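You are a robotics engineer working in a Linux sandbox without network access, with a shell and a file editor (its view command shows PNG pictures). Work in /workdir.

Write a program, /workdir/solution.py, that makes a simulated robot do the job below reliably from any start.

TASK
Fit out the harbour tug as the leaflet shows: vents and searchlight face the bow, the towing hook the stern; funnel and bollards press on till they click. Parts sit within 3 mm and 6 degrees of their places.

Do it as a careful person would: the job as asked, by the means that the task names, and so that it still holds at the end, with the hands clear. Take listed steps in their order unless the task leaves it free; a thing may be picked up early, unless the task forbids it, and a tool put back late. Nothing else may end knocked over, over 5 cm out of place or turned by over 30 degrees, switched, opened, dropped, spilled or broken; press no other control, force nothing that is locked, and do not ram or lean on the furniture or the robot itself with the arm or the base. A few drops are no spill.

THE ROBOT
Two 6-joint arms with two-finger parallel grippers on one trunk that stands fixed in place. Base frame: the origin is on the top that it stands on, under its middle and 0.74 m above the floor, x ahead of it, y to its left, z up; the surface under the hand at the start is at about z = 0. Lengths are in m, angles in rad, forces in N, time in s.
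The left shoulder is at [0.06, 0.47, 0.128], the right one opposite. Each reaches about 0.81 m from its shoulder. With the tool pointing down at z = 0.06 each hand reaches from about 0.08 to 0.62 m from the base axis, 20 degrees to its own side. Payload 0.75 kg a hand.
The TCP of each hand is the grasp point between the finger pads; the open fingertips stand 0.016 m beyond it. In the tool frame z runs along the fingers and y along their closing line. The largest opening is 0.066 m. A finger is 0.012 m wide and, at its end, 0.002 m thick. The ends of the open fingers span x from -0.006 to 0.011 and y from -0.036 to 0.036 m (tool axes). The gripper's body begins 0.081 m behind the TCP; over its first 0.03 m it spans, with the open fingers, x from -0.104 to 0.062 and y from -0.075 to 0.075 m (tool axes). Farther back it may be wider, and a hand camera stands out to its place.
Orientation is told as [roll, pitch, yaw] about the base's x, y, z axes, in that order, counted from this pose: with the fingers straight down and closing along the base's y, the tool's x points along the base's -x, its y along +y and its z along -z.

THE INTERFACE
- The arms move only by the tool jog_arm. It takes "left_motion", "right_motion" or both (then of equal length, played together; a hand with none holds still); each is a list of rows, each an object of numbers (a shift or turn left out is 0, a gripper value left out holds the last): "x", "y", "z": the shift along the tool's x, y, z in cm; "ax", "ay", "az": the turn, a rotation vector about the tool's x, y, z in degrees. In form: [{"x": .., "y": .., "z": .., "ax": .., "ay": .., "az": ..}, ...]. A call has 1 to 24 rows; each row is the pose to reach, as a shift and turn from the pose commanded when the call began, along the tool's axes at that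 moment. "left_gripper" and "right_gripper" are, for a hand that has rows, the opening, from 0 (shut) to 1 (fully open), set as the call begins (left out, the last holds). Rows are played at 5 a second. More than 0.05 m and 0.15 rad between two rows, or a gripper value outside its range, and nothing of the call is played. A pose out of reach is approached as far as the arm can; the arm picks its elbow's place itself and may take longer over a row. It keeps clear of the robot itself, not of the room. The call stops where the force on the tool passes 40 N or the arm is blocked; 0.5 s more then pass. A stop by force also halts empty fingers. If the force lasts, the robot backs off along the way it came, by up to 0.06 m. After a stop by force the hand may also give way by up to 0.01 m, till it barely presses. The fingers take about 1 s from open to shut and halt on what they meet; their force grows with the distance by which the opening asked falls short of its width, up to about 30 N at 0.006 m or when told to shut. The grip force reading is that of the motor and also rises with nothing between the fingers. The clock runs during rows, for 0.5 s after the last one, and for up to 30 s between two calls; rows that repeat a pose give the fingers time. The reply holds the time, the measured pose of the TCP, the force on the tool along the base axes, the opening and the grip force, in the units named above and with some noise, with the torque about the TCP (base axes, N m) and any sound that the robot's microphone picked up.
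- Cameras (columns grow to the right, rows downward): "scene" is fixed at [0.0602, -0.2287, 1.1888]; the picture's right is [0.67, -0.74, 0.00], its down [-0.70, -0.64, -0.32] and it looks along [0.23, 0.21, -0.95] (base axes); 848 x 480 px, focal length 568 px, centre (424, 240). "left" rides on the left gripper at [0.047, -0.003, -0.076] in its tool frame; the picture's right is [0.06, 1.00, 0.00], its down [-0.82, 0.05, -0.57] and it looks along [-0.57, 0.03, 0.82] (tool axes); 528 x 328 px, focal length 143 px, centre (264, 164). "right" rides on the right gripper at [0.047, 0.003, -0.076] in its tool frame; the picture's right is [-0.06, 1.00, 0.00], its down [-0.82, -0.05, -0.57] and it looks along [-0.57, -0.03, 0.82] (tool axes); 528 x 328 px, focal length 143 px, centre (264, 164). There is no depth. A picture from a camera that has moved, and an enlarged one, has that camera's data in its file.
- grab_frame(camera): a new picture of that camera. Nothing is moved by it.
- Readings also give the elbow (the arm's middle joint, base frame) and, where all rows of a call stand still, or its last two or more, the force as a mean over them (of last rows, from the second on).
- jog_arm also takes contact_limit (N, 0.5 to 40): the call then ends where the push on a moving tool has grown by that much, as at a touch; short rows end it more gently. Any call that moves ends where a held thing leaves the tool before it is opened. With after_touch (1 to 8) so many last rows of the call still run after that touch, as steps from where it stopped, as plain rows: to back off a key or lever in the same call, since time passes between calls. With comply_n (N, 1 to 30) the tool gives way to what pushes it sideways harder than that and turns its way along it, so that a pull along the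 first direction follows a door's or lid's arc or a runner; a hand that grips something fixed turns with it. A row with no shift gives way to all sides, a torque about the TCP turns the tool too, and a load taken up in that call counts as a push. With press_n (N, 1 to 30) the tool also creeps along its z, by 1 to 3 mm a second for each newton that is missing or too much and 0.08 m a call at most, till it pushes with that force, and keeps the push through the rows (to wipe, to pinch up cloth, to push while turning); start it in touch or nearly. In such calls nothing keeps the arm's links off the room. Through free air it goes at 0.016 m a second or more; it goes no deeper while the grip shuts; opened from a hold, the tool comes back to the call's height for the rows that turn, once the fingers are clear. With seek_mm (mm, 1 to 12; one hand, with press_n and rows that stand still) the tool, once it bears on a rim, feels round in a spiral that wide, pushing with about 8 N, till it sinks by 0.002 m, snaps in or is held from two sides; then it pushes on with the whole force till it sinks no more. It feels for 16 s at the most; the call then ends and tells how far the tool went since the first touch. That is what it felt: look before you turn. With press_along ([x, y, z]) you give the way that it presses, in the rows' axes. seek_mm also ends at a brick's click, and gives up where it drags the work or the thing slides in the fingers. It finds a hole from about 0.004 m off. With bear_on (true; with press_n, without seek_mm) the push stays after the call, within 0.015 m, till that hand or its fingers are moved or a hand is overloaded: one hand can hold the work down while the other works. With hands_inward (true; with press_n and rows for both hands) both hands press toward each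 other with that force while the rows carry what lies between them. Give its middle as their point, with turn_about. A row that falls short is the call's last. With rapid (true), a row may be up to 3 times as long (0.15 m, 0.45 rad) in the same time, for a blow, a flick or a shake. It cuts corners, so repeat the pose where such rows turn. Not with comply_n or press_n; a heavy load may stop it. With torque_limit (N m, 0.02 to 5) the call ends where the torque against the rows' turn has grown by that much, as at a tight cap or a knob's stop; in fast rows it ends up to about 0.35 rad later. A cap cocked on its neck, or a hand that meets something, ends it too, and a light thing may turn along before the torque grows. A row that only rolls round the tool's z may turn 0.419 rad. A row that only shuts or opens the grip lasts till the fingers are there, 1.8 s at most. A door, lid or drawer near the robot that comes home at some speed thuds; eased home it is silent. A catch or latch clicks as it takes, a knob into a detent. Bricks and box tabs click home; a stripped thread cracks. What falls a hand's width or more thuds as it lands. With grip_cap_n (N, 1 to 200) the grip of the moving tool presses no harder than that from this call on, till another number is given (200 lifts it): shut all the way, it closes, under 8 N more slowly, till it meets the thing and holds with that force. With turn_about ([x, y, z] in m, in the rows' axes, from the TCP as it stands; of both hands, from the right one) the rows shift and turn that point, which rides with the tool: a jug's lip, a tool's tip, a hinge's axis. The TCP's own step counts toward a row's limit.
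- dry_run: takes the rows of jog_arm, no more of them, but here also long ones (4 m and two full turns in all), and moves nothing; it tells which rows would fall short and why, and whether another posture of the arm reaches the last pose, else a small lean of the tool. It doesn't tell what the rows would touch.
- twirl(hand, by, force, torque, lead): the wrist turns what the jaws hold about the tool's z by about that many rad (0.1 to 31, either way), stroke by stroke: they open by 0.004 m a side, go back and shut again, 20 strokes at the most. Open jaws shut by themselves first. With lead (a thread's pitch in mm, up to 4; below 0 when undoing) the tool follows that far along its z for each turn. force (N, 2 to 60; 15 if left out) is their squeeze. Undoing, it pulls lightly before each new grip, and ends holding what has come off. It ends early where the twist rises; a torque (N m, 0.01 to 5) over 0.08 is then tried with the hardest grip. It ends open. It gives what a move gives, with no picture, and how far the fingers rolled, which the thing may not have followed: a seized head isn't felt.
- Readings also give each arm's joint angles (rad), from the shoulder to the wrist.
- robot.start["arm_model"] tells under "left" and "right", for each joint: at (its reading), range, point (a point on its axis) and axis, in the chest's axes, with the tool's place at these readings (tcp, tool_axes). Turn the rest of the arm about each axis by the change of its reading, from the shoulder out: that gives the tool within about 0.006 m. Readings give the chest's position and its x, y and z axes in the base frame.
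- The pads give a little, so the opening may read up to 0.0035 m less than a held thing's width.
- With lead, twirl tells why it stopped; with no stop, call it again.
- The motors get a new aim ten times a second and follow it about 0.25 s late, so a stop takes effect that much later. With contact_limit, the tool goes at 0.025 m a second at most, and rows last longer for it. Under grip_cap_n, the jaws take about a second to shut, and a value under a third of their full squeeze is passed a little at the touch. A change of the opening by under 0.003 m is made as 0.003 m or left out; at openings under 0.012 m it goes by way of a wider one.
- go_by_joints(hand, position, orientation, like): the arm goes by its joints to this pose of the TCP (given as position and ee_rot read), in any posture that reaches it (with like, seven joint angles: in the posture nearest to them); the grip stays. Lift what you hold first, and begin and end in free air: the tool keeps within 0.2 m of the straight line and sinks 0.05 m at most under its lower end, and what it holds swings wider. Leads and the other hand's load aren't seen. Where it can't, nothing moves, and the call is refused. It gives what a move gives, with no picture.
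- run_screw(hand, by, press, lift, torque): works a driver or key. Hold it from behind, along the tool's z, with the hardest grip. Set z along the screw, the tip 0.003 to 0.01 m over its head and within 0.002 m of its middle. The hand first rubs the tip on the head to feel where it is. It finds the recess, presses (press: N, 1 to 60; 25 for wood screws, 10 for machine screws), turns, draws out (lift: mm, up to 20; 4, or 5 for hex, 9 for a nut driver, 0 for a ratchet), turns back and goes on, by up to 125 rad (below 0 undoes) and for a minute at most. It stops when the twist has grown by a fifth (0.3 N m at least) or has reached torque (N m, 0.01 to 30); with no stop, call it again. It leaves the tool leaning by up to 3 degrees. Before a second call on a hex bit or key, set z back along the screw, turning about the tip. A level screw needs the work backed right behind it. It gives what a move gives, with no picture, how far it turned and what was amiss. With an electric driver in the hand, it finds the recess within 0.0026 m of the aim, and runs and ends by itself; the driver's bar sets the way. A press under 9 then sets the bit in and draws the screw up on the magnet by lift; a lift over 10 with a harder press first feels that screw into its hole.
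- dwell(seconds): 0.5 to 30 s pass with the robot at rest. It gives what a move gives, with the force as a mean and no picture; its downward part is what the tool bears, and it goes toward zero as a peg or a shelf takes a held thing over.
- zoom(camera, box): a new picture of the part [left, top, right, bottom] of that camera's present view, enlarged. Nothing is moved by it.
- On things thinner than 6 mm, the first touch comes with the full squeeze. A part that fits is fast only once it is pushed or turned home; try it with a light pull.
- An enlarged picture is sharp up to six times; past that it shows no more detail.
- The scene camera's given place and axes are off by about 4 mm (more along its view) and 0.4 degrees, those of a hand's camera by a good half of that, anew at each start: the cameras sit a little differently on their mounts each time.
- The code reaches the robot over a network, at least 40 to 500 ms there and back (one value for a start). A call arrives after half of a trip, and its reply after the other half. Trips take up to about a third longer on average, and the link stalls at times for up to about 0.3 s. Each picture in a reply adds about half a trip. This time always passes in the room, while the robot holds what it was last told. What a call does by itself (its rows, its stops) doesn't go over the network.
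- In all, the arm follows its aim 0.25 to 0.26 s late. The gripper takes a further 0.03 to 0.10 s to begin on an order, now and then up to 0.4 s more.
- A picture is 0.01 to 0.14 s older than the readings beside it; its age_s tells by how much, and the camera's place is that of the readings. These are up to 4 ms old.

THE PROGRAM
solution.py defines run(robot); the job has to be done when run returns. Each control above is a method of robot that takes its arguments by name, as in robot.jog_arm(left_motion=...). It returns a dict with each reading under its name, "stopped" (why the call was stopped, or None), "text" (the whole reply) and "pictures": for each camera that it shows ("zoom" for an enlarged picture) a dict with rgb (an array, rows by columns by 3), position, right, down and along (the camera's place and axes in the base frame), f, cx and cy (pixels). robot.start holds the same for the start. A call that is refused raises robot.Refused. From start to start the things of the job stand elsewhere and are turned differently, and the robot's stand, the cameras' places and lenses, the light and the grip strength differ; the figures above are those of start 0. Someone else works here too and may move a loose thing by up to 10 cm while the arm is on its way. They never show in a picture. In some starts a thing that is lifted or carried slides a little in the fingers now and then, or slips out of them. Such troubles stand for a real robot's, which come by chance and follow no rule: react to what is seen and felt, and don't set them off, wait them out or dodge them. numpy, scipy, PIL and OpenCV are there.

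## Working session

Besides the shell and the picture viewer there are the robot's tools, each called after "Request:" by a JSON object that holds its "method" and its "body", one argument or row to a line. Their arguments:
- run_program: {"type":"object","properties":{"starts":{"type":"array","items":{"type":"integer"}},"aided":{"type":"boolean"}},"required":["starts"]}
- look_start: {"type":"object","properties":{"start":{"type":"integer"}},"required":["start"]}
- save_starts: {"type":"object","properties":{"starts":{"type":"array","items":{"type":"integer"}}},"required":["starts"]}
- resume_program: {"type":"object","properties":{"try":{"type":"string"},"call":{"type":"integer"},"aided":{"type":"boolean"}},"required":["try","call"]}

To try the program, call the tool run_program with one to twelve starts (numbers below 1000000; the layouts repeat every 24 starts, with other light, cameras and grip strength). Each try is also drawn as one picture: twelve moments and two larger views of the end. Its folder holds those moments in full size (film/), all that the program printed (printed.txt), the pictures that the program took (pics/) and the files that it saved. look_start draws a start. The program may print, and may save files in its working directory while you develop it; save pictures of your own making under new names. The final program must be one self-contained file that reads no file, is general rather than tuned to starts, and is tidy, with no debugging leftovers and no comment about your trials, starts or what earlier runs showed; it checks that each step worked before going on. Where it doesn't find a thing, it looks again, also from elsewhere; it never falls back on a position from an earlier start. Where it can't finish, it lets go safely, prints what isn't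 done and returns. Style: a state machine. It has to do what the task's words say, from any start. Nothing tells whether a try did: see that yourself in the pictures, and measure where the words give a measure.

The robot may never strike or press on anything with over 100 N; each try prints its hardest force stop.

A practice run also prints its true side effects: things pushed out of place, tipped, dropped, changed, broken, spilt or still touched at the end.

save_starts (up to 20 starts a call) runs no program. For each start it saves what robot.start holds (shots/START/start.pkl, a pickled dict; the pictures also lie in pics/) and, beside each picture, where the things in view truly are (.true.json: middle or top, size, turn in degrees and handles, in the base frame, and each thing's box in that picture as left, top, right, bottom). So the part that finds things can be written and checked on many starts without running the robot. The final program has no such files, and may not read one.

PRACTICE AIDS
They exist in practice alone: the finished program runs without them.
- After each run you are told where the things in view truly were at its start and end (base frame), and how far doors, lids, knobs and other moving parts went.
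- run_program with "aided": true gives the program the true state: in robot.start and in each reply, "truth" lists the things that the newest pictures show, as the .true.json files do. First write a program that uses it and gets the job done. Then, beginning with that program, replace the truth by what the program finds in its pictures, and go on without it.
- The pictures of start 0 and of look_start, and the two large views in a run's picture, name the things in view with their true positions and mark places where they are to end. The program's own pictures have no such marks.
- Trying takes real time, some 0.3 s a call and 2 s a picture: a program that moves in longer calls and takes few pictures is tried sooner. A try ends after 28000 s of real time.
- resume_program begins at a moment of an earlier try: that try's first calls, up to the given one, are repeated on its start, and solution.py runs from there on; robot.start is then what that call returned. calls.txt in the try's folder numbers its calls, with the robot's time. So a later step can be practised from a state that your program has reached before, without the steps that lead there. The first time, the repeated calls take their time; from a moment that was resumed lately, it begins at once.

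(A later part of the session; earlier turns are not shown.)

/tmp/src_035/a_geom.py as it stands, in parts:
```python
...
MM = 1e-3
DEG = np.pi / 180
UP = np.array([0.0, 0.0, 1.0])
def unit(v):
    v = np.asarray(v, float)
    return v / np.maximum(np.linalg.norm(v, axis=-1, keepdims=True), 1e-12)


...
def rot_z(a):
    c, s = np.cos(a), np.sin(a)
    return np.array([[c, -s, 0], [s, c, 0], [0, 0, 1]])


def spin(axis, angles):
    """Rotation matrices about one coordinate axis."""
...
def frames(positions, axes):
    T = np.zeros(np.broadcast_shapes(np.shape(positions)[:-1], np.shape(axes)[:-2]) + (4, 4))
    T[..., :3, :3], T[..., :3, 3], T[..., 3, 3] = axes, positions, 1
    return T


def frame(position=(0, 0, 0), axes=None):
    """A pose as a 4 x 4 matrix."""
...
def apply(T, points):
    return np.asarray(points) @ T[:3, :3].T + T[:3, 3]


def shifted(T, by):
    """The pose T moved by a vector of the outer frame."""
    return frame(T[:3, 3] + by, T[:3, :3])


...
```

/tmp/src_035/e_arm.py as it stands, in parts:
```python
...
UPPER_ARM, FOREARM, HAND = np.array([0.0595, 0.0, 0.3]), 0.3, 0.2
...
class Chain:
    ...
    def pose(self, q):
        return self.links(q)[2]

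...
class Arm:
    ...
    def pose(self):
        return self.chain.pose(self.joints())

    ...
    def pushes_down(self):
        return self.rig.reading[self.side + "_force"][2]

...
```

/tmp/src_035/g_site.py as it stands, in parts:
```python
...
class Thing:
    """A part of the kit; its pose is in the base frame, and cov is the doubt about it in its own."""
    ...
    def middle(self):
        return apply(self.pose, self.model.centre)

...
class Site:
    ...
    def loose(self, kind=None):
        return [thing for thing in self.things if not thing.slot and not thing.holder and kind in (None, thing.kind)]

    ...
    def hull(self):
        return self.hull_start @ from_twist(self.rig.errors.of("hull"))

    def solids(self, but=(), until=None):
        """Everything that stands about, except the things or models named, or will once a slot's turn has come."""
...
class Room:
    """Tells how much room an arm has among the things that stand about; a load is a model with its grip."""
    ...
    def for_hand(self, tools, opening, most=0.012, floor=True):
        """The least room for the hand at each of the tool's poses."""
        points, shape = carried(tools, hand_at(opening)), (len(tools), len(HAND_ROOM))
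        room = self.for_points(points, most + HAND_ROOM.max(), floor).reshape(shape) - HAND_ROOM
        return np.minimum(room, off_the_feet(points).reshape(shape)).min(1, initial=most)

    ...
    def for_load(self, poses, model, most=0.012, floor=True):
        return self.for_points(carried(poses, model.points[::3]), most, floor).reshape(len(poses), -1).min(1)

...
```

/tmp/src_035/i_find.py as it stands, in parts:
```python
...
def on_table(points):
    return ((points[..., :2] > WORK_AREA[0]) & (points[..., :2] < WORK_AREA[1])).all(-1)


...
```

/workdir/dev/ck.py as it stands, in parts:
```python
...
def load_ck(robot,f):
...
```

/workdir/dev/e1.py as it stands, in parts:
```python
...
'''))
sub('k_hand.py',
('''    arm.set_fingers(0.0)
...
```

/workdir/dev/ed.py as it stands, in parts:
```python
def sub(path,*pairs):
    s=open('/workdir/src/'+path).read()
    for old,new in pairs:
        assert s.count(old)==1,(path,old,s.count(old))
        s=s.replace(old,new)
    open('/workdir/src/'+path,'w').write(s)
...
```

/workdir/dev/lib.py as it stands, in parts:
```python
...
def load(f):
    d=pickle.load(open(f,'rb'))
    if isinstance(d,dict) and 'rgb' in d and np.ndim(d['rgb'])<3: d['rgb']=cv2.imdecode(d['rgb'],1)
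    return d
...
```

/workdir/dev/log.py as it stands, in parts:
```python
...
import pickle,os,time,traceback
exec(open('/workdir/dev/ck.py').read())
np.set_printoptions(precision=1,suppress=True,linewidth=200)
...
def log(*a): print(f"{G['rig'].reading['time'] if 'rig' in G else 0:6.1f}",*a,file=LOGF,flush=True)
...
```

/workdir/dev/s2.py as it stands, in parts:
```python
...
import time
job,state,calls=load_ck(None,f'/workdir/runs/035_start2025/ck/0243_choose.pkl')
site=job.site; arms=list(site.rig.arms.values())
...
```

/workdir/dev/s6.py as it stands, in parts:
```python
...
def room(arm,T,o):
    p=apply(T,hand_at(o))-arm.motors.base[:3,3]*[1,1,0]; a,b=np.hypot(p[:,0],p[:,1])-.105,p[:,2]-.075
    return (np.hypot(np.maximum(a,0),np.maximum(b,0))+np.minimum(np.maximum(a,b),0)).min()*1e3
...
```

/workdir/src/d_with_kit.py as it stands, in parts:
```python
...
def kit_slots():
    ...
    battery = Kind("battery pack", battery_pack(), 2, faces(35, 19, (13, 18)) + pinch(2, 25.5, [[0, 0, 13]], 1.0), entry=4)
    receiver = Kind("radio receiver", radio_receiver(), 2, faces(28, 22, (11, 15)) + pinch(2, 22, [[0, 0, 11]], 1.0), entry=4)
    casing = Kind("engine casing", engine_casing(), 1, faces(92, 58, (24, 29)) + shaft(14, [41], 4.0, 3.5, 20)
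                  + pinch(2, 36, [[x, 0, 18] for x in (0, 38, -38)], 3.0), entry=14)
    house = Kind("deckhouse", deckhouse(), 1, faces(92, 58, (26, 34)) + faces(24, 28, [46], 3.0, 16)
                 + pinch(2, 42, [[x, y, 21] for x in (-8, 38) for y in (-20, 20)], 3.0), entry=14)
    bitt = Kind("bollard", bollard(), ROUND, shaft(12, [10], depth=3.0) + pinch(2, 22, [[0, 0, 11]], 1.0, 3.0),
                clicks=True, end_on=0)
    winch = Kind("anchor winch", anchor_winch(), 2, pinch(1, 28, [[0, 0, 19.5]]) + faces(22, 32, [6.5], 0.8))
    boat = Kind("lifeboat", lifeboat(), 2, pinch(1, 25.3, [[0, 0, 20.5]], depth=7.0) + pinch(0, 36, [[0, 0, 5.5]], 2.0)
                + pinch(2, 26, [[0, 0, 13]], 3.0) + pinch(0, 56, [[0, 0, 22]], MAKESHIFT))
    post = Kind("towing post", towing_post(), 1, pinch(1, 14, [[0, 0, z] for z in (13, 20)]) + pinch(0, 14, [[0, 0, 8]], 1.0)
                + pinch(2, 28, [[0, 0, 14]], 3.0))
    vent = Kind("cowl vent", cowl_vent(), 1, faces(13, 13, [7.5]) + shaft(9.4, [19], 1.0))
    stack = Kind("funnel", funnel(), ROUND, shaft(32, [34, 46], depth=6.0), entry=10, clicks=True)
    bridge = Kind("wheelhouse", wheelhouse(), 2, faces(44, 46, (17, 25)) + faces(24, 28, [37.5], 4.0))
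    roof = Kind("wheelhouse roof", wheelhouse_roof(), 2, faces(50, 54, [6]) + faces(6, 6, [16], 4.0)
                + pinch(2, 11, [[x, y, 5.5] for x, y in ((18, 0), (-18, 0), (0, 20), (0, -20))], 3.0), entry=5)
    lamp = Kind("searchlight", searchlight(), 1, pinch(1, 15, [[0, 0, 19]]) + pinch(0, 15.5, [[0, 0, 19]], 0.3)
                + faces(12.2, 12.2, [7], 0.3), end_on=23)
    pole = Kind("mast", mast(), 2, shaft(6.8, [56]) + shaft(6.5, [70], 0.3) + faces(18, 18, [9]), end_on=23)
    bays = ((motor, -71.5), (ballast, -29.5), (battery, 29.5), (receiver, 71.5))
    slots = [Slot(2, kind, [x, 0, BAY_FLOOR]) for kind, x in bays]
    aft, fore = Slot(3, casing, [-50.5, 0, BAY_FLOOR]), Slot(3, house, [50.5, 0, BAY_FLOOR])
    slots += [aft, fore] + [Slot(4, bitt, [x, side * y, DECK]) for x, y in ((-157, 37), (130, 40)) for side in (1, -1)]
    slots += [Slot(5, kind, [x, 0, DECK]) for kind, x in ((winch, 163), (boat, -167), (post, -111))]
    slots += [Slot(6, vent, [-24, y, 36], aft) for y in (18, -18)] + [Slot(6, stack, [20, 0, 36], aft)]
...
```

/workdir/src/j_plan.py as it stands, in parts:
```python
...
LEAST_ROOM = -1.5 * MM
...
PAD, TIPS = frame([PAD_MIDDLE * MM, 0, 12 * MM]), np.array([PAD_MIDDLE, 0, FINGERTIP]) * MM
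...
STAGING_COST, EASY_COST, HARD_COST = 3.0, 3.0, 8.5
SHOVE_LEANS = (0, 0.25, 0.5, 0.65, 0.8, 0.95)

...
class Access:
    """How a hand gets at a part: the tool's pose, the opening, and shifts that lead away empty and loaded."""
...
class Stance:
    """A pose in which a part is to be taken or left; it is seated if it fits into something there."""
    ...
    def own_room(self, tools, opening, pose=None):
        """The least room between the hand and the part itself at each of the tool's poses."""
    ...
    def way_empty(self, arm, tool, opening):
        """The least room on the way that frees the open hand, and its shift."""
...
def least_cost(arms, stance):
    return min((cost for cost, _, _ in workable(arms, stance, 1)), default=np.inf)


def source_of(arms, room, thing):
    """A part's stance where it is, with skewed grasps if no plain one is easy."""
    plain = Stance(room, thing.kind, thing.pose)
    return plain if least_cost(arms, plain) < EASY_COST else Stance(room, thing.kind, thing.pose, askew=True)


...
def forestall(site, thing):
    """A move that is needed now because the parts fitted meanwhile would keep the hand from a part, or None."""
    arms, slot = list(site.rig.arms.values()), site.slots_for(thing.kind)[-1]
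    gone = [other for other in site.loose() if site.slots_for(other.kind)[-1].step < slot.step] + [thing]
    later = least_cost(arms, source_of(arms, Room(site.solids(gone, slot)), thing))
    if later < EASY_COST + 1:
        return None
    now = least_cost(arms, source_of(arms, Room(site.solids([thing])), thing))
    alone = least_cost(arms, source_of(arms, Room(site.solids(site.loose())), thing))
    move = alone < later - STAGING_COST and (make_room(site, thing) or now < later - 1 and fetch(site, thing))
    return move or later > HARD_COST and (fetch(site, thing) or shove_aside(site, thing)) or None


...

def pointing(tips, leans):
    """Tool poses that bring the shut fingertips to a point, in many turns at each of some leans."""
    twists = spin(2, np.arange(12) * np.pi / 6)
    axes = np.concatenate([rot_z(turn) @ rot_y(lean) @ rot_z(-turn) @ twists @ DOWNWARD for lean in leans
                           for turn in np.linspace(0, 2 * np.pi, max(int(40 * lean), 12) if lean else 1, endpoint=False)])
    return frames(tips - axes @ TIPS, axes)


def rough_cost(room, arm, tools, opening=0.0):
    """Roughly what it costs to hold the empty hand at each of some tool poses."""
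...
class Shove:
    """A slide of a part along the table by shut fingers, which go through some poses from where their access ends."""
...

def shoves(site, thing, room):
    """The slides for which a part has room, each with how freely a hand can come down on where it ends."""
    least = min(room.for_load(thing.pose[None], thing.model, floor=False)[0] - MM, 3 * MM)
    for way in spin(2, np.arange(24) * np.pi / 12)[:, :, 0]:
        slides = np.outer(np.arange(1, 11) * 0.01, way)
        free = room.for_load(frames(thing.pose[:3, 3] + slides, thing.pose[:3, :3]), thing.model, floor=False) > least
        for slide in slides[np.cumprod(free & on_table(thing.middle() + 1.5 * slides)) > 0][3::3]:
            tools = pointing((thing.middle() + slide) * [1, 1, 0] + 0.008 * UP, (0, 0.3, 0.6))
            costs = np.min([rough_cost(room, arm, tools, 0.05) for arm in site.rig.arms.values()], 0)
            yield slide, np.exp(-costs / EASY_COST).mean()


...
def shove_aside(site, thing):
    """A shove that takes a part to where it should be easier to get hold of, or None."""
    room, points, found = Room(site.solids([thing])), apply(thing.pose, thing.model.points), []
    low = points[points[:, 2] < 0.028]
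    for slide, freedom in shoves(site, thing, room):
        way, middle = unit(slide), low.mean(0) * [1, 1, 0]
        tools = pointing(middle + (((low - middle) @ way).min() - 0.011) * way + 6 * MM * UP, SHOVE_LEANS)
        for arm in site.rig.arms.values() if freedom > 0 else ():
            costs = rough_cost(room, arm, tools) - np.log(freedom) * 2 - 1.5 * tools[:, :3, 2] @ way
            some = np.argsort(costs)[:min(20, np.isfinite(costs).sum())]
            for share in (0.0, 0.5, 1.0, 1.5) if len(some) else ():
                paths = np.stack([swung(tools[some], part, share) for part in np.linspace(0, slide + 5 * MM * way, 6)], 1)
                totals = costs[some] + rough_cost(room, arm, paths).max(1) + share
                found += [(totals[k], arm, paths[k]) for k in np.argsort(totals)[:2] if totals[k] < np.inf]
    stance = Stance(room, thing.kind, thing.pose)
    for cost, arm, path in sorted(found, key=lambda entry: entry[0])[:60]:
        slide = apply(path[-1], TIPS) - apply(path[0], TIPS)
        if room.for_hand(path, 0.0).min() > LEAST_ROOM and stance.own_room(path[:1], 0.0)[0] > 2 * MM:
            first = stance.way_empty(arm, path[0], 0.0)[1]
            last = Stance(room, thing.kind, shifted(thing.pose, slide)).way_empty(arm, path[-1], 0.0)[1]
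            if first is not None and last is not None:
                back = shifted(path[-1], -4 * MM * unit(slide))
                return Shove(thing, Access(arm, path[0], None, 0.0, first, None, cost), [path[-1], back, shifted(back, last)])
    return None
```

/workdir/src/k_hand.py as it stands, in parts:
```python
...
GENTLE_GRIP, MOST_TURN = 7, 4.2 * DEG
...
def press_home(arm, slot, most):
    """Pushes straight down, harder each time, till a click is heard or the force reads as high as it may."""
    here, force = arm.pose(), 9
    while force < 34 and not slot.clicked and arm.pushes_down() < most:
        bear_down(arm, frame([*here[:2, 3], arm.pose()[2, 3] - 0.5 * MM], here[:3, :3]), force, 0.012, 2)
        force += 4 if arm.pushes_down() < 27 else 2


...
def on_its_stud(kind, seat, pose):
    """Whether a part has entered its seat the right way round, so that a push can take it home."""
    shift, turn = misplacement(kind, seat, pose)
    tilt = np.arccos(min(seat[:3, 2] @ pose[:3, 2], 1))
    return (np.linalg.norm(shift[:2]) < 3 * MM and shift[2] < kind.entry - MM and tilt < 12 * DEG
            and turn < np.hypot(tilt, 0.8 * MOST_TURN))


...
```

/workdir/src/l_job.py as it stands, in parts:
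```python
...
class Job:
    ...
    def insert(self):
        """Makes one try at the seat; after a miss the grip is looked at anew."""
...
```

```bash
cd /workdir; cat > dev/s5.py <<'EOF'
from pv2 import *
import time, lib
old={**globals()}; s=open('/tmp/src_035/j_plan.py').read(); exec(s[s.index('def pointing'):],old)
job,state,calls=load_ck(None,f'/workdir/runs/035_start2025/ck/0243_choose.pkl')
site=job.site; arms=list(site.rig.arms.values()); kinds={t.kind.name:t.kind for t in site.loose()}
site.things[:]=[t for t in site.things if t.slot]
rng=np.random.default_rng(int(sys.argv[1])); room=Room(site.solids()); t0=time.time(); n=0; R=[]
while time.time()-t0<450:
    k=kinds[rng.choice(['bollard','bollard','bollard','cowl vent','towing post','searchlight','lifeboat','anchor winch'])]
    T=frame(apply(site.hull(),[rng.uniform(-.13,.13),rng.uniform(.065,.105),0])*[1,1,0],rot_z(rng.uniform(0,6.28)))@k.usual[0]; th=Thing(k,T,None)
    if room.for_load(T[None],k.model,floor=False)[0]<.008: continue
    n+=1; c=least_cost(arms,source_of(arms,room,th))
    if c>14:
        a,b=old['shove_aside'](site,th),shove_aside(site,th); R.append((c<99,bool(a),bool(b))); c2=None
        if b:
            sl=apply(b.tools[0],TIPS)-apply(b.take.tool,TIPS); c2=least_cost(arms,source_of(arms,room,Thing(k,shifted(T,sl-.008*unit(sl)),None)))
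        print(k.name,(th.middle()[:2]*1e3).round(),round(c,1),a and round(a.take.cost),b and (round(b.take.cost),(sl[:2]*1e3).round(),round(c2,1)),flush=True)
import collections; print(n,collections.Counter(R))
EOF
python3 dev/s5.py 1 > /tmp/a1.txt & python3 dev/s5.py 2 > /tmp/a2.txt; wait; cat /tmp/a1.txt /tmp/a2.txt | sed 's/np.float64//g;s/array//;s/np.//g' | cut -c1-170 | tail -90
```

```text
bollard [442.  -1.] inf None None
cowl vent [452.  45.] inf None (20, ([ 32., -32.]), inf)
towing post [443.  13.] inf None None
bollard [459.   3.] inf 18 (18, ([ 12., -43.]), (7.3))
searchlight [438.  65.] inf None (27, ([ 38., -65.]), (6.8))
bollard [441. -38.] inf None None
cowl vent [470.  20.] 14.7 None (16, ([  0., -45.]), inf)
cowl vent [454.  -5.] inf None None
bollard [443.  -0.] inf None None
bollard [441. -32.] inf None None
anchor winch [459.  26.] 16.6 19 (18, ([  0., -75.]), (7.7))
searchlight [439.  29.] inf None None
anchor winch [450.  -1.] inf None None
cowl vent [451.  26.] inf None (24, ([ 32., -32.]), (13.1))
searchlight [441.   2.] inf None None
cowl vent [453.  31.] inf None (21, ([ 23., -39.]), inf)
towing post [445. -69.] inf None None
bollard [444.  59.] inf None (22, ([ 38., -65.]), (8.2))
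lifeboat [447. -46.] 15.1 None (21, ([19., 72.]), (12.9))
towing post [453.  14.] inf None (24, ([ 23., -39.]), (5.3))
bollard [454. -15.] inf None (22, ([23., 39.]), (8.4))
bollard [439.   6.] inf None None
searchlight [443. -39.] inf None None
bollard [444.  40.] inf None None
bollard [456. -16.] inf None (22, ([23., 39.]), (10.6))
bollard [439.  44.] inf None (30, ([ 38., -65.]), (8.7))
lifeboat [446.  46.] inf None (22, ([ 19., -72.]), (11.9))
bollard [449.  15.] inf None (25, ([ 12., -43.]), (12.1))
bollard [439.  24.] inf None None
searchlight [440. -55.] 14.1 None (22, ([38., 65.]), (9.4))
searchlight [445.  20.] inf None None
bollard [439. -60.] 17.0 None (24, ([38., 65.]), (12.8))
bollard [439.  55.] inf None (18, ([  0., 105.]), (2.8))
bollard [448. -39.] 14.5 None (23, ([23., 39.]), (12.1))
anchor winch [457. -26.] 14.3 None (20, ([23., 39.]), (14.2))
anchor winch [471.   5.] inf None (15, ([  0., -45.]), (7.0))
towing post [437. -64.] inf None (29, ([38., 65.]), (11.4))
bollard [457. -14.] inf None (22, ([53., 53.]), (5.3))
bollard [444.  65.] 15.1 None (21, ([  27., -101.]), (7.1))
lifeboat [457.   3.] 17.1 19 (19, ([  0., -75.]), (9.3))
bollard [444. -17.] inf None None
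towing post [449. -10.] inf None (29, ([ 0., 75.]), (16.6))
cowl vent [472.  -7.] inf None (16, ([ 0., 45.]), (10.0))
236 Counter({(False, False, True): 18, (False, False, False): 17, (True_, False, True): 8, (True_, True, True): 2, (False, True, True): 1})
cowl vent [458.   6.] inf 19 (19, ([ 12., -43.]), inf)
bollard [446. -19.] inf None None
towing post [452.  40.] inf None (20, ([ 23., -39.]), (16.3))
bollard [461.   6.] inf 17 (18, ([ 12., -43.]), (7.3))
searchlight [445.  21.] inf None None
towing post [452.  60.] 14.7 None (20, ([ 19., -72.]), (11.8))
towing post [460.  -3.] 14.6 None (20, ([ 0., 45.]), (9.7))
bollard [436.  77.] 15.8 None (18, ([ -0., 105.]), (2.1))
searchlight [443. -31.] inf None None
bollard [439. -50.] 16.9 None (27, ([38., 65.]), (6.0))
towing post [446. 103.] inf 22 (16, ([ 23., -39.]), (10.1))
towing post [447.  19.] inf None (26, ([ 12., -43.]), (9.1))
bollard [438. -28.] inf None None
lifeboat [457. -35.] 14.3 20 (19, ([  0., 105.]), (11.6))
towing post [453.   5.] inf None (26, ([ 32., -32.]), (4.0))
bollard [446.  57.] 14.0 None (22, ([ 37., -65.]), (10.7))
searchlight [444. -40.] 21.3 None None
searchlight [442. -14.] 14.9 None None
lifeboat [459. -31.] 14.5 None (18, ([  0., 105.]), (7.9))
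bollard [447.  -0.] inf None None
anchor winch [444. -29.] inf None None
bollard [462.  -0.] inf None (19, ([  0., -45.]), (7.8))
searchlight [450.  -4.] inf None None
searchlight [443. -23.] inf None None
cowl vent [456.  -2.] inf None (23, ([ 0., 45.]), (11.4))
towing post [440.  57.] inf None (24, ([ 38., -65.]), (10.8))
towing post [438.  62.] inf None (27, ([ 38., -65.]), (9.2))
bollard [443.   1.] inf None None
bollard [442.  22.] inf None None
bollard [439. -69.] 14.4 None (21, ([38., 65.]), (11.7))
anchor winch [451.  14.] inf None (22, ([ 12., -43.]), inf)
cowl vent [469.   2.] inf None (16, ([  0., -45.]), (6.8))
bollard [440. -27.] inf None None
bollard [446.  40.] 14.1 None (25, ([-12.,  43.]), (13.2))
towing post [453. -27.] inf None (21, ([23., 39.]), (8.0))
searchlight [440.  -8.] inf None None
anchor winch [448.  28.] inf None (30, ([ 23., -39.]), inf)
bollard [442.  18.] inf None None
searchlight [442.  47.] 14.3 None None
cowl vent [469.   9.] inf None (16, ([  0., -45.]), (8.4))
anchor winch [454.  -0.] inf None None
cowl vent [451. -10.] inf None (32, ([39., 22.]), (9.1))
searchlight [442. -12.] inf None None
bollard [440.  53.] inf None (28, ([ 38., -65.]), (9.7))
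towing post [463.  40.] 15.5 17 (17, ([ 12., -43.]), (16.3))
245 Counter({(False, False, False): 15, (False, False, True): 14, (True_, False, True): 8, (False, True, True): 3, (True_, False, False): 3, (True_, True, True): 2})
```

```bash
cd /workdir; cat > dev/s6.py <<'EOF'
from pv2 import *
import time, lib
job,state,calls=load_ck(None,f'/workdir/runs/035_start2025/ck/0243_choose.pkl')
site=job.site; arms=list(site.rig.arms.values()); kinds={t.kind.name:t.kind for t in site.loose()}
real=min([t for t in site.loose() if t.kind.name=='bollard'],key=lambda t:np.linalg.norm(t.middle()-[.45,0,0]))
site.things[:]=[t for t in site.things if t.slot]; room=Room(site.solids())
if not os.path.exists('/tmp/hard.pkl'):
    rng=np.random.default_rng(5); H=[('bollard',real.pose),('bollard',shifted(real.pose,[.0044,-.0135,0]))]
    while len(H)<40:
        k=kinds[rng.choice(['bollard','bollard','bollard','cowl vent','towing post','searchlight','lifeboat','anchor winch'])]
        T=frame(apply(site.hull(),[rng.uniform(-.08,.08),rng.uniform(.065,.1),0])*[1,1,0],rot_z(rng.uniform(0,6.28)))@k.usual[0]; th=Thing(k,T,None)
        if room.for_load(T[None],k.model,floor=False)[0]<.008: continue
        if least_cost(arms,source_of(arms,room,th))>99: H.append((k.name,T))
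    pickle.dump(H,open('/tmp/hard.pkl','wb'))
out=''; t0=time.time(); ok=0; ok2=0
for name,T in pickle.load(open('/tmp/hard.pkl','rb')):
    k=kinds[name]; th=Thing(k,T,None); b=shove_aside(site,th); out+=f"{name.split()[-1][:4]}{th.middle()[0]*1e3:.0f},{th.middle()[1]*1e3:.0f}:"
    if b:
        sl=apply(b.tools[0],TIPS)-apply(b.take.tool,TIPS); c2=least_cost(arms,source_of(arms,room,Thing(k,shifted(T,sl-.005*unit(sl)),None)))
        out+=f"{b.take.cost:.0f}({sl[0]*1e3:.0f},{sl[1]*1e3:.0f})>{c2:.0f}  "; ok+=1; ok2+=c2<14
    else: out+='-  '
print(out); print(ok,ok2,time.time()-t0)
EOF
python3 dev/s6.py
cat > /tmp/e3.py <<'EOF'
import sys; sys.path.insert(0,'/workdir/dev')
from ed import *
sub('j_plan.py',("SHOVE_LEANS = (0, 0.25, 0.5, 0.65, 0.8, 0.95)","SHOVE_LEANS = (0, 0.25, *np.arange(0.45, 1.0, 0.06))"),("int(40 * lean)","int(90 * lean ** 2)"))
EOF
python3 /tmp/e3.py; python3 dev/s6.py; sed -i 's/.min() - 0.011) \* way/.min() - 0.008) * way/' src/j_plan.py; python3 dev/s6.py
```

```text
boll438,-13:-  boll443,-26:-  post446,-39:25(23,39)>17  boll443,9:-  post451,-19:24(12,43)>11  post440,-39:-  vent450,46:22(23,-39)>15  post439,84:20(38,-65)>5  vent463,14:18(0,45)>10  post455,12:30(0,45)>13  post454,6:29(32,-32)>4  post453,51:20(23,-39)>9  post436,90:21(38,-65)>6  winc459,-28:18(19,72)>5  post444,-38:-  boll441,-3:-  boll446,-38:25(23,39)>13  vent460,30:18(12,-43)>12  post452,1:-  boll440,18:-  boll446,30:29(23,-39)>10  winc461,4:18(12,-43)>9  vent467,18:18(0,-45)>11  life448,26:-  boll450,17:24(12,-43)>inf  boll435,36:-  boll442,-16:-  vent460,17:19(12,-43)>10  boll449,-31:25(19,72)>9  post451,-5:-  post462,-3:19(0,45)>6  post466,-31:-  life451,15:25(12,-43)>12  vent451,13:27(32,-32)>8  boll450,-19:25(12,43)>16  boll438,27:-  winc456,34:20(0,-105)>6  vent463,8:19(0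,-45)>12  boll435,-6:-  sear440,15:-  
24 20 70.57957363128662
boll438,-13:-  boll443,-26:-  post446,-39:-  boll443,9:-  post451,-19:23(23,39)>8  post440,-39:-  vent450,46:22(23,-39)>15  post439,84:20(23,-39)>8  vent463,14:18(12,-43)>10  post455,12:21(12,-43)>10  post454,6:-  post453,51:-  post436,90:21(37,-65)>6  winc459,-28:-  post444,-38:-  boll441,-3:-  boll446,-38:24(38,65)>6  vent460,30:-  post452,1:-  boll440,18:-  boll446,30:27(32,-32)>9  winc461,4:18(0,-75)>6  vent467,18:18(12,-43)>11  life448,26:21(19,-72)>9  boll450,17:23(23,-39)>10  boll435,36:-  boll442,-16:-  vent460,17:19(0,-45)>13  boll449,-31:22(32,32)>9  post451,-5:22(12,43)>11  post462,-3:18(12,-43)>10  post466,-31:-  life451,15:21(12,-43)>12  vent451,13:23(23,-39)>10  boll450,-19:23(23,39)>8  boll438,27:-  winc456,34:18(19,-72)>9  vent463,8:18(12,-43)>8  boll435,-6:-  sear440,15:-  
21 20 176.29868268966675
boll438,-13:-  boll443,-26:31(32,32)>12  post446,-39:-  boll443,9:34(22,-39)>11  post451,-19:23(23,39)>8  post440,-39:34(32,32)>13  vent450,46:-  post439,84:20(37,-65)>5  vent463,14:18(12,-43)>10  post455,12:-  post454,6:-  post453,51:-  post436,90:21(37,-65)>6  winc459,-28:-  post444,-38:-  boll441,-3:-  boll446,-38:-  vent460,30:-  post452,1:-  boll440,18:-  boll446,30:23(32,-32)>9  winc461,4:18(0,-75)>6  vent467,18:-  life448,26:32(0,45)>13  boll450,17:23(23,-39)>10  boll435,36:-  boll442,-16:-  vent460,17:19(0,-45)>13  boll449,-31:22(23,39)>15  post451,-5:-  post462,-3:17(12,-43)>10  post466,-31:-  life451,15:22(12,-43)>12  vent451,13:23(12,-43)>inf  boll450,-19:23(23,39)>8  boll438,27:-  winc456,34:18(19,-72)>9  vent463,8:18(12,-43)>8  boll435,-6:-  sear440,15:-  
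19 17 168.2609260082245
```

```bash
cd /workdir; cat > /tmp/e4.py <<'EOF'
import sys; sys.path.insert(0,'/workdir/dev')
from ed import *
s=open('/workdir/src/j_plan.py').read()
a=s.index('def shoves(site')
s=s[:a]+'''def slides_along(site, thing, room, way):
    """The slides one way for which a part has room, each with what it costs a hand to come down on where it ends."""
    least = min(room.for_load(thing.pose[None], thing.model, floor=False)[0] - MM, 3 * MM)
    slides = np.outer(np.arange(1, 11) * 0.01, way)
    free = room.for_load(frames(thing.pose[:3, 3] + slides, thing.pose[:3, :3]), thing.model, floor=False) > least
    for slide in slides[np.cumprod(free & on_table(thing.middle() + 1.5 * slides)) > 0][3::3]:
        tools = pointing((thing.middle() + slide) * [1, 1, 0] + 0.008 * UP, (0, 0.3, 0.6))
        costs = np.min([rough_cost(room, arm, tools, 0.05) for arm in site.rig.arms.values()], 0)
        if costs.min() < np.inf:
            yield slide, -3 * np.log(np.exp(-costs / EASY_COST).mean())


def behind(stance, arm, way):
    """The cheapest tool poses, and their costs, from which shut fingertips can shove a part one way."""
    points = apply(stance.pose, stance.kind.model.points)
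    low = points[points[:, 2] < 0.028] * [1, 1, 0]
    rear = low.mean(0) + ((low - low.mean(0)) @ way).min() * way + 6 * MM * UP
    tools = np.concatenate([pointing(rear - space * way, SHOVE_LEANS) for space in (8 * MM, 14 * MM)])
    costs = rough_cost(stance.room, arm, tools) - 1.5 * tools[:, :3, 2] @ way
    some = np.argsort(costs)[:min(200, np.isfinite(costs).sum())]
    some = some[stance.own_room(tools[some], 0.0) > 2 * MM] if len(some) else some
    return tools[some], costs[some]


def swung(tools, slide, share):
    """Tool poses after their fingertips have made a slide, a share of it by a turn about the wrist."""
    axes = Rotation.from_rotvec(share * np.cross(tools[:, :3, 2], slide) / HAND).as_matrix() @ tools[:, :3, :3]
    return frames(tools[:, :3, 3] + slide + (tools[:, :3, :3] - axes) @ TIPS, axes)


def shove_aside(site, thing):
    """A shove that takes a part to where it should be easier to get hold of, or None."""
    room, found = Room(site.solids([thing])), []
    stance = Stance(room, thing.kind, thing.pose)
    for way, arm in itertools.product(spin(2, np.arange(24) * np.pi / 12)[:, :, 0], site.rig.arms.values()):
        tools, costs = behind(stance, arm, way)
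        for (slide, cost), share in itertools.product(slides_along(site, thing, room, way) if len(tools) else (), (0, 0.6, 1.2)):
            paths = np.stack([swung(tools, part, share) for part in np.linspace(0, slide + 8 * MM * way, 5)], 1)
            totals = cost + costs + rough_cost(room, arm, paths[:, 1:]).max(1) + share
            found += [(totals[k], arm, paths[k], slide) for k in np.argsort(totals)[:9:4] if totals[k] < np.inf]
    for cost, arm, path, slide in sorted(found, key=lambda entry: entry[0])[:80]:
        if room.for_hand(path, 0.0).min() > LEAST_ROOM:
            back = shifted(path[-1], -4 * MM * unit(slide))
            first = stance.way_empty(arm, path[0], 0.0)[1]
            last = Stance(room, thing.kind, shifted(thing.pose, slide + 4 * MM * unit(slide))).way_empty(arm, back, 0.0)[1]
            if first is not None and last is not None:
                return Shove(thing, Access(arm, path[0], None, 0.0, first, None, cost), [path[-1], back, shifted(back, last)])
    return None
'''
open('/workdir/src/j_plan.py','w').write(s)
sub('j_plan.py',("np.arange(0.45, 1.0, 0.06)","np.arange(0.45, 1.0, 0.08)"))
EOF
python3 /tmp/e4.py; python3 dev/s6.py
```

```text
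boll438,-13:-  boll443,-26:-  post446,-39:28(20,75)>4  boll443,9:-  post451,-19:32(24,42)>7  post440,-39:38(20,75)>11  vent450,46:29(39,-68)>8  post439,84:27(24,-42)>8  vent463,14:25(12,-46)>8  post455,12:31(12,-46)>9  post454,6:-  post453,51:26(28,-104)>7  post436,90:27(39,-68)>5  winc459,-28:26(0,78)>inf  post444,-38:34(34,34)>10  boll441,-3:-  boll446,-38:30(39,68)>6  vent460,30:25(12,-46)>15  post452,1:-  boll440,18:-  boll446,30:33(34,-34)>9  winc461,4:24(12,46)>5  vent467,18:25(12,-46)>11  life448,26:39(-12,46)>inf  boll450,17:29(0,108)>2  boll435,36:-  boll442,-16:-  vent460,17:26(12,-46)>10  boll449,-31:26(0,-108)>2  post451,-5:35(0,78)>14  post462,-3:24(0,-48)>14  post466,-31:23(12,46)>6  life451,15:29(12,-46)>11  vent451,13:-  boll450,-19:31(24,42)>6  boll438,27:-  winc456,34:26(24,-42)>16  vent463,8:24(12,-46)>8  boll435,-6:-  sear440,15:-  
27 21 170.02921080589294
```

```bash
cd /workdir; awk '$1>=255 && $1<=280' runs/035_start2018/log.txt | cut -c1-150 | grep -v surprise; echo; awk '$1>=225 && $1<=248' runs/035_start2019/log.txt | cut -c1-150 | grep -v surprise; echo; for d in runs/0{25,26,27,28,29,30,31,34,35}_*; do grep -E "seated (True|False)|mend @|press @|approach @" $d/log.txt | grep -B1 -A3 "mend @" | grep -B2 -A1 "press @" | grep seated | cut -c1-130 | sed "s|^|${d:5} |"; done
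```

```text
 255.2       move [ 0.3 -0.8 -0.4  0.2  0.2 -0.2]  
 259.2    grasp True radio receiver w 20.8 of 22.0
 260.3       move [-0.5  0.7 -0.8 -0.2 -0.1 -0.2]  
 260.3 carry @186
 263.7 align @187
 263.7    #97 grip sup0.81 n197 tint0.57 sh1.00 s73 [ 0.7 -0.1  0.5 -0.2  0.5 -0.3] w 20.8
 263.7    ground [-0.3 -0.1  0.8 -0.  -0.   0.2]
 263.7 insert @189
 265.6       move [-1.3 -0.1 -1.5 -0.1 -0.  -0. ]  
 266.7       move [-1.2  1.  -0.4 -0.   0.3  0.3]  
 267.6       move [-0.3  0.5 -1.2 -0.1  0.3  0.1]  
 268.9       move [-0.4  0.3  0.3  0.2 -0.1  0.1] push 2 [1.1, 1.3, 7.0]
 268.9    bear 2.5 left 0.3 at [-0.4  0.4  1.5  0.2 -0.1  0.1]
 270.0       move [-0.3  0.2 -2.2 -0.2  0.3 -0. ]  
 270.0    TRY radio receiver False 1 [-0.8  0.5  5.9 -0.   0.2  0.1] rise 5.9 lean 23
 270.0    #99 grip sup0.81 n197 tint0.62 sh1.00 s77 [ 0.3 -0.  -0.2  0.2 -3.8  0.4] w 20.8
 270.0 insert @195
 271.6       move [-0.  -0.5 -0.6  0.1  0.1 -0.2]  
 272.7       move [ 0.2 -0.6 -0.2 -0.1  0.1  0. ] push 2 [0.4, -2.0, 11.1]
 272.7    bear 2.5 left -0.2 at [ 0.7 -1.2  1.  -0.1  0.1  0. ]
 274.0       move [ 0.1  0.1  1.1  0.2  0.  -0.1] push 7 [-0.9, -1.7, 18.7]
 274.0    bear 7.0 left 1.1 at [ 0.8 -1.   1.1  0.1  0.1 -0.1]
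 274.0    #100 grip sup0.84 n196 tint0.65 sh1.00 s83 [ 0.3 -0.  -0.4  0.   0.5 -0.3] w 20.8
 274.0    TRY radio receiver True 2 [ 0.9 -1.5  1.4 -0.4 -0.1  0.1] rise 1.5 lean 19
 275.5       move [ 1.  -0.8 -0.1  0.   0.   0. ] push 2 [-4.2, -5.0, 2.5]
 279.3       move [-0.   1.2  0.3 -0.1 -0.2  0.1]  
 279.3 verify @202
 279.3    ground [ 0.4  0.5  0.4  0.1 -0.  -0.1]
 279.3 EVENT    #102 seated False radio receiver sup0.85 n248 tint0.76 sh1.00 s121 [-0.3 -2.3  0.6 -5.9  0.  -0.4] v [-264.]
 279.3 verify @204

 225.9       move [-0.8  0.3  0.9 -0.2  0.2 -0.3]  
 227.0       move [-0.4  1.   0.1 -0.  -0.2 -0.3]  
 231.2    grasp True radio receiver w 20.9 of 22.0
 232.2       move [ 0.5 -1.6 -0.1 -0.1 -0.3  0.2]  
 232.2 carry @177
 236.2 align @178
 236.2    #86 grip sup0.82 n235 tint0.54 sh1.00 s86 [-1.4 -0.1 -1.2  0.7  1.5 -0.1] w 20.9
 236.2    ground [-0.1 -0.1  0.3 -0.   0.  -0. ]
 236.2 insert @180
 238.0       move [-0.   1.1 -3.7  0.2  0.2 -0.1]  
 239.3       move [-0.1 -0.6  3.2  0.1 -0.2 -0.1]  
 240.1       move [-0.8 -0.4  1.  -0.2 -0.1 -0.2]  
 241.5       move [-1.3 -0.  -0.8 -0.2  0.1  0. ] push 2 [0.6, -1.0, 9.2]
 241.5    bear 2.5 left -0.8 at [-1.4 -0.1  0.5 -0.2  0.1  0. ]
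 242.9       move [-0.   0.1  0.3 -0.2 -0.   0.1] push 7 [-6.7, 9.5, 8.0]
 242.9    bear 7.0 left 0.3 at [-1.4 -0.1  0.3 -0.4  0.   0.1]
 242.9    #88 grip sup0.78 n248 tint0.68 sh1.00 s98 [ 0.1 -0.  -0.3 -0.1  0.3 -0.2] w 20.9
 242.9    TRY radio receiver True 1 [-1.3 -0.2  0.7 -0.7  0.1  0.3] rise 0.9 lean 6
 244.1       move [-0.9 -0.5  0.1  0.2  0.2 -0.1] push 2 [-11.6, 17.2, -0.4]
 247.1       move [-1.4  0.2  2.1 -0.3 -0.3 -0.1]  
 247.1 verify @189
 247.1    ground [ 0.1  0.1 -0.5  0.   0.  -0. ]
 247.1 EVENT    #90 seated False radio receiver sup0.84 n278 tint0.94 sh1.00 s148 [-3.  -0.3  0.7  0.4 11.1  1.5] v [-267.]
 247.1 verify @191

025_start29  323.4 EVENT    #108 seated False drive motor sup0.72 n400 tint0.55 sh1.00 s128 [  1.7   0.5   1.3  -0.6 -10.2  -0.2]
025_start29  340.5    #111 seated True drive motor sup0.82 n520 tint0.48 sh1.00 s152 [ 0.2  0.6  1.1  0.2 -0.5  0.1]
026_start18 1131.2 EVENT    #342 seated False searchlight sup0.56 n250 tint0.81 sh0.95 s75 [-1.5 -0.8 -0.7  0.8 -0.3  1.8]
026_start18 1151.7    #347 seated True searchlight sup0.67 n183 tint0.62 sh1.00 s57 [-1.1 -0.1 -2.5  3.4 -0.3  0.4]
026_start18 1243.3 EVENT    #385 seated False searchlight sup0.58 n248 tint0.81 sh0.95 s77 [-1.9 -1.2 -0.7  0.9 -0.4  1.9]
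026_start18 1264.1 EVENT    #390 seated False searchlight sup0.66 n187 tint0.58 sh1.00 s53 [-1.  -0.4 -2.9  3.7 -0.9  0.4]
027_start44  985.6 EVENT    #262 seated False searchlight sup0.69 n251 tint0.84 sh0.93 s96 [-1.5 -2.2 -1.3  0.6 -0.8  0. ] v [-240.  -88. -270
027_start44 1007.0    #267 seated True searchlight sup0.76 n216 tint0.77 sh1.00 s85 [-0.1 -1.  -0.9 -0.4 -0.3 -0.4] v [-300. -118. -328.]
027_start46  978.5 EVENT    #291 seated False searchlight sup0.80 n235 tint0.86 sh0.92 s106 [-1.6 -3.4 -1.9  0.4 -4.5  0.5] v [-559. -188. -59
027_start46  997.9 EVENT    #296 seated False searchlight sup0.77 n216 tint0.82 sh1.00 s91 [-2.  -2.1 -0.8  0.1 -0.3 -2.1] v [-620. -211. -659
028_start55 2884.2 EVENT    #899 seated False searchlight sup0.70 n216 tint0.56 sh0.87 s65 [-0.4  2.  -5.  -1.6 -1.3 -0.4] v [-765. -138. -680
028_start55 2907.1 EVENT    #904 seated False searchlight sup0.29 n244 tint0.42 sh1.00 s1 [-3.9  0.5  1.7  1.4 -3.6  1. ] v [-770. -157. -685.
028_start55 2970.5 EVENT    #930 seated False searchlight sup0.61 n237 tint0.66 sh0.85 s65 [-1.2  1.2 -4.4  0.4 -4.   0.2] v [-1108.  -194.  -
028_start55 2988.9 EVENT    #935 seated False searchlight sup0.71 n194 tint0.72 sh1.00 s65 [-2.   2.5 -0.9  2.3 -3.4  0.3] v [-1140.  -202.  -
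028_start55 3046.2 EVENT    #955 seated False searchlight sup0.66 n219 tint0.58 sh0.85 s63 [-0.4 -2.  -5.4  0.6 -0.6 -0.6] v [-1435.  -262. -1
028_start55 3068.7 EVENT    #960 seated False searchlight sup0.61 n177 tint0.69 sh1.00 s48 [-3.8  3.6  1.7 -1.4 -6.1 -1.2] v [-1467.  -266. -1
028_start55 3078.5 EVENT    #966 seated False searchlight sup0.69 n220 tint0.60 sh0.85 s68 [ 0.1 -1.  -5.5  0.6 -0.7 -0.6] v [-1582.  -291. -1
028_start55 3099.9 EVENT    #971 seated False searchlight sup0.42 n298 tint0.73 sh1.00 s52 [-2.3  4.   1.3 -3.6 -5.1 -0.9] v [-1615.  -295. -1
035_start2018  287.4 EVENT    #106 seated False radio receiver sup0.87 n238 tint0.60 sh1.00 s112 [-0.2 -3.4  1.8 -8.3 -1.6  0.4] v [-402.]
035_start2018  305.0 EVENT    #109 seated False radio receiver sup0.89 n225 tint0.92 sh1.00 s132 [ 0.4 -4.9  1.7 -8.3  0.3 -0.1] v [-477.]
035_start2019  261.8 EVENT    #94 seated False radio receiver sup0.77 n192 tint0.71 sh1.00 s90 [-1.8  0.6  1.   2.4  7.8  0.3] v [-409.]
035_start2019  282.1 EVENT    #97 seated False radio receiver sup0.83 n260 tint0.92 sh1.00 s146 [-2.2  0.1  1.5 -0.1 10.1  1.1] v [-500.]
035_start2019  287.9 EVENT    #101 seated False radio receiver sup0.80 n222 tint0.69 sh1.00 s110 [-2.2  0.5  2.6  2.3 10.5  1.4] v [-643.]
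035_start2019  307.8    #104 seated True radio receiver sup0.85 n258 tint0.90 sh1.00 s150 [-0.1 -0.5 -0.5 -0.2  0.  -0.1] v [-777.]
```

```bash
cd /workdir; awk '$1>=287 && $1<=306' runs/035_start2018/log.txt | cut -c1-150 | grep -v surprise; echo; awk '$1>=261 && $1<=308' runs/035_start2019/log.txt | cut -c1-150 | grep -E "move|bear|STOP|click"; diff -q src /tmp/src_035
```

```text
 287.4    ground [-0.1 -0.2 -0.  -0.   0.  -0.1]
 287.4 EVENT    #106 seated False radio receiver sup0.87 n238 tint0.60 sh1.00 s112 [-0.2 -3.4  1.8 -8.3 -1.6  0.4] v [-402.]
 287.4 mend @210
 287.4 EVENT mend radio receiver
 287.4 press @210
 291.6       move [-0.5 -0.6 -0.2 -0.2 -0.1 -0. ]  
 291.6    ground [ 0.3 -0.4  0.5 -0.  -0.1  0.1]
 293.5       move [-0.5  0.5 -1.2  0.3 -0.1  0.1]  
 294.6       move [-0.5  0.4  0.3 -0.1  0.1 -0.1] push 4 [3.9, 7.4, 16.7]
 294.6    bear 4.0 left 0.3
 296.6       move [ 0.1 -0.   0.5 -0.1  0.1 -0. ] push 9 [0.6, 1.4, 16.8]
 296.6    bear 9 left 0.5
 298.9       move [ 0.1 -0.1  0.5  0.1 -0.1  0.1] push 13 [-3.5, -5.7, 17.4]
 298.9    bear 13 left 0.5
 301.3    STOP jog_arm stopped in row 8 (right hand): the force on the tool passed its limit at 40 N (the readings are from after the stop); the comma
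 301.3       move [ 0.7  1.1  1.8  0.2 -0.2 -0.1] push 17 [4.4, 7.2, 1.4]
 301.3 EVENT TROUBLE press radio receiver stopped in row 8 (right hand): the force on the tool passed its limit at 40 N (the readings are from after t
 301.3 recover @217
 305.0 verify @220
 305.0    ground [-0.2 -0.3  0.1 -0.   0.  -0. ]
 305.0 EVENT    #109 seated False radio receiver sup0.89 n225 tint0.92 sh1.00 s132 [ 0.4 -4.9  1.7 -8.3  0.3 -0.1] v [-477.]
 305.0 verify @222

 268.4       move [ 0.5  0.4 -0.3 -0.1 -0.2  0.2]  
 270.1       move [-1.4  0.9  0.1  0.1  0.3 -0. ]  
 271.1       move [ 0.3 -0.5 -1.4 -0.2 -0.1  0.1]  
 272.3       move [ 0.1  1.2  0.6  0.  -0.1  0. ] push 4 [3.3, 2.7, 18.1]
 272.3    bear 4.0 left 0.6
 274.1       move [ 0.   0.1  0.6 -0.1 -0.2 -0.1] push 9 [-2.9, -4.4, 14.7]
 274.1    bear 9 left 0.6
 276.4       move [-0.   0.1  0.4  0.3 -0.1 -0.1] push 13 [-0.9, -1.9, 18.8]
 276.4    bear 13 left 0.4
 278.7    STOP jog_arm stopped in row 9 (right hand): the force on the tool passed its limit at 40 N (the readings are from after the stop); the comma
 278.7       move [ 2.1  0.3  2.   0.3 -0.4 -0.1] push 17 [3.4, 6.3, 1.5]
 292.0       move [-0.9 -3.   0.2 -0.3  0.   0.2]  
 293.6       move [ 1.5  0.9  0.7 -0.   0.  -0.2]  
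 294.7       move [ 0.1 -0.6 -2.2 -0.2  0.2 -0. ]  
 295.5       move [ 1.6  0.3  2.7  0.4 -0.5  0. ]  
 297.0       move [ 0.4  2.   0.5  0.3 -0.1 -0. ] push 4 [3.4, 5.6, 17.4]
 297.0    bear 4.0 left 0.5
 298.4       move [ 1.4  1.4  2.8  0.3 -0.2  0. ]  
 299.4       move [ 0.9  1.9  2.8  0.4 -0.2  0. ]  
 300.2       move [-0.1 -0.2 -2.1 -0.   0.1 -0. ]  
 301.7       move [-0.5 -0.4 -1.5  0.1 -0.2 -0.1] push 4 [5.7, 7.2, 16.6]
 301.7    bear 4.0 left -1.5
 303.5       move [-0.1  0.   0.5  0.2 -0.4  0.1] push 9 [5.1, 7.7, 20.0]
 303.5    bear 9 left 0.5
 303.5 EVENT    click False radio receiver F 20
 304.5       move [ 0.  -0.8 -3.2 -0.2  0.3 -0.3]  
 305.8       move [-0.4  0.2 -0.5 -0.1  0.  -0.1]  
Files src/j_plan.py and /tmp/src_035/j_plan.py differ
Files src/l_job.py and /tmp/src_035/l_job.py differ
```

```bash
cd /workdir; cat > /tmp/e5.py <<'EOF'
import sys; sys.path.insert(0,'/workdir/dev')
from ed import *
sub('k_hand.py',
('''    while force < 34 and not slot.clicked and arm.pushes_down() < most:''','''    while force < (34 if slot.kind.clicks else 14) and not slot.clicked and arm.pushes_down() < most:'''),
('''    return (np.linalg.norm(shift[:2]) < 3 * MM and shift[2] < kind.entry - MM and tilt < 12 * DEG
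            and turn < np.hypot(tilt, 0.8 * MOST_TURN))''','''    on_the_rim = tilt > (12 if kind.entry > 6 * MM else 5.5) * DEG or shift[2] > kind.entry - MM
    return not on_the_rim and np.linalg.norm(shift[:2]) < 3 * MM and turn < np.hypot(tilt, 0.8 * MOST_TURN)'''))
EOF
python3 /tmp/e5.py; sed -n 46,110p dev/log.py | cut -c1-220
```

```text
def vote(s,thing,T,cov):
    G['voting']=1; _vote(s,thing,T,cov); G['voting']=0
    if thing.votes.argmax(): event(f'   #{s.shot.n} FACING',thing.kind.name,(thing.votes-thing.votes[0]).round())
Search.vote=vote
_sg=study_grip
def study_grip(site,arm):
    g=arm.load.grip; f=_sg(site,arm); log(f"   #{G['n']} grip",fs(f),tw(PAD,arm.load.grip@inverse(g)@PAD),'w',round(arm.opening()*1e3,1))
    if f is None: event('grip not seen',arm.load.kind.name,G['n'])
    return f
_lh=Site.learn_from_hull
def lh(s,shot):
    A=inverse(shot.pose())@s.hull(); r=_lh(s,shot)
    if r is None: log(f'   #{shot.n} hull not fitted')
    elif shot.arm:
        p=frame(shot.tool()[:3,3]); log(f'   #{shot.n} hull surprise',btw(p,r@inverse(shot.pose()@A)@p),'rest',btw(p,r@inverse(s.hull())@p))
    return r
Site.learn_from_hull=lh
wrapf('grasp',lambda r,access,thing,width:(log if r else event)('   grasp',r,thing.kind.name,f'w {access.arm.opening()*1e3:.1f} of {width*1e3:.1f}'))
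wrapf('bear_down',lambda r,arm,target,force,*a,**k:log(f'   bear {force} left {r*1e3:.1f}',*(['at',btw(G['job'].seat,arm.pose()@arm.load.grip)] if arm.load else [])))
wrapf('add',lambda r,s,t:log(f"   #{G['n']} found",t.kind.name,(t.middle()*1e3).round(),f'up{t.pose[2,2]:.1f} sh{t.shown:.2f}',t.sure),Site)
wrapf('try_seat',lambda r,site,arm,slot,seat,hunch,force:log('   TRY',arm.load.kind.name,r,G['job'].pecks,btw(seat,arm.pose()@arm.load.grip),f'rise {rise_over(seat,arm.pose()@arm.load.grip,arm.load.model)*1e3:.1f} lean {
wrapf('press_home',lambda r,arm,slot,most:(log if slot.clicked else event)('   click',slot.clicked,slot.kind.name,f'F {arm.pushes_down():.0f}'))
wrapf('hear',lambda r,s,snapped:(log if snapped else event)('   HEAR',snapped,G.get('state')),Job)
wrapf('study_ground',lambda r,site,arm,slot:log('   ground',btw(site.place_of(slot),r)))
wrapf('study_seated',lambda r,site,shot,thing,seat:(log if r.seated else event)(f'   #{shot.n} seated',r.seated,thing.kind.name,fs(r),btw(seat,r.pose),'v',(thing.votes-thing.votes[0]).round()[1:]))
def acc(m,a): return f"{np.arccos(min(-a.tool[2,2],1))/DEG:.0f}d o{(a.opening-m.width)*1000:.0f} c{a.cost:.1f}{' side' if len(a.loaded)>1 else ''}" if a else '-'
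def step(job,state):
    G['state']=state.__name__; m=job.move
    if state.__name__ in CHECK: save_ck(job,state.__name__,f"ck/{G.get('calls',0):04d}_{state.__name__}.pkl")
    log(state.__name__,f"@{G.get('calls',0)}",*([job.thing.kind.name,m.arm.side,f"w{m.width*1e3:.0f} [{acc(m,m.take)} sk{gap(m.take.tool@m.take.grip,m.thing.pose)[1]/DEG:.0f}|{acc(m,m.leave)}]",'seat' if m.target and m.t
    if state.__name__ in ('look_about','give_up','shove','mend','feel','find_dropped'): event(state.__name__,job.thing.kind.name if job.thing else '')
    return state()
def finish(job):
    pickle.dump(MOVES,open('moves.pkl','wb')); open('events.txt','w').write('\n'.join(EVENTS)+'\n'); print('fitted',sum(bool(s.thing) for s in job.site.slots),'time',job.rig.reading['time'],'real',round(time.time()-T0),'
def begin(robot):
    if robot.start['time']>0.5:
        job,G['first'],G['calls']=load_ck(robot,open('/workdir/dev/resume.txt').read().strip())
    else:
        job=Job(robot); G['first']='wake'; os.makedirs('ck',exist_ok=True); pickle.dump(dict(robot.start),open('ck/start.pkl','wb'))
    G.update(job=job,rig=job.rig,site=job.site); return job
CHECK=('choose','align','survey','recover','look_about','verify','search_deck')
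_tp=take_up_play
def take_up_play(arm,home):
    a=btw(home,arm.pose()@arm.load.grip); _tp(arm,home); log('   PLAY',arm.load.kind.name,a[:3],btw(home,arm.pose()@arm.load.grip)[:3])
Job.g=Job.hear
```

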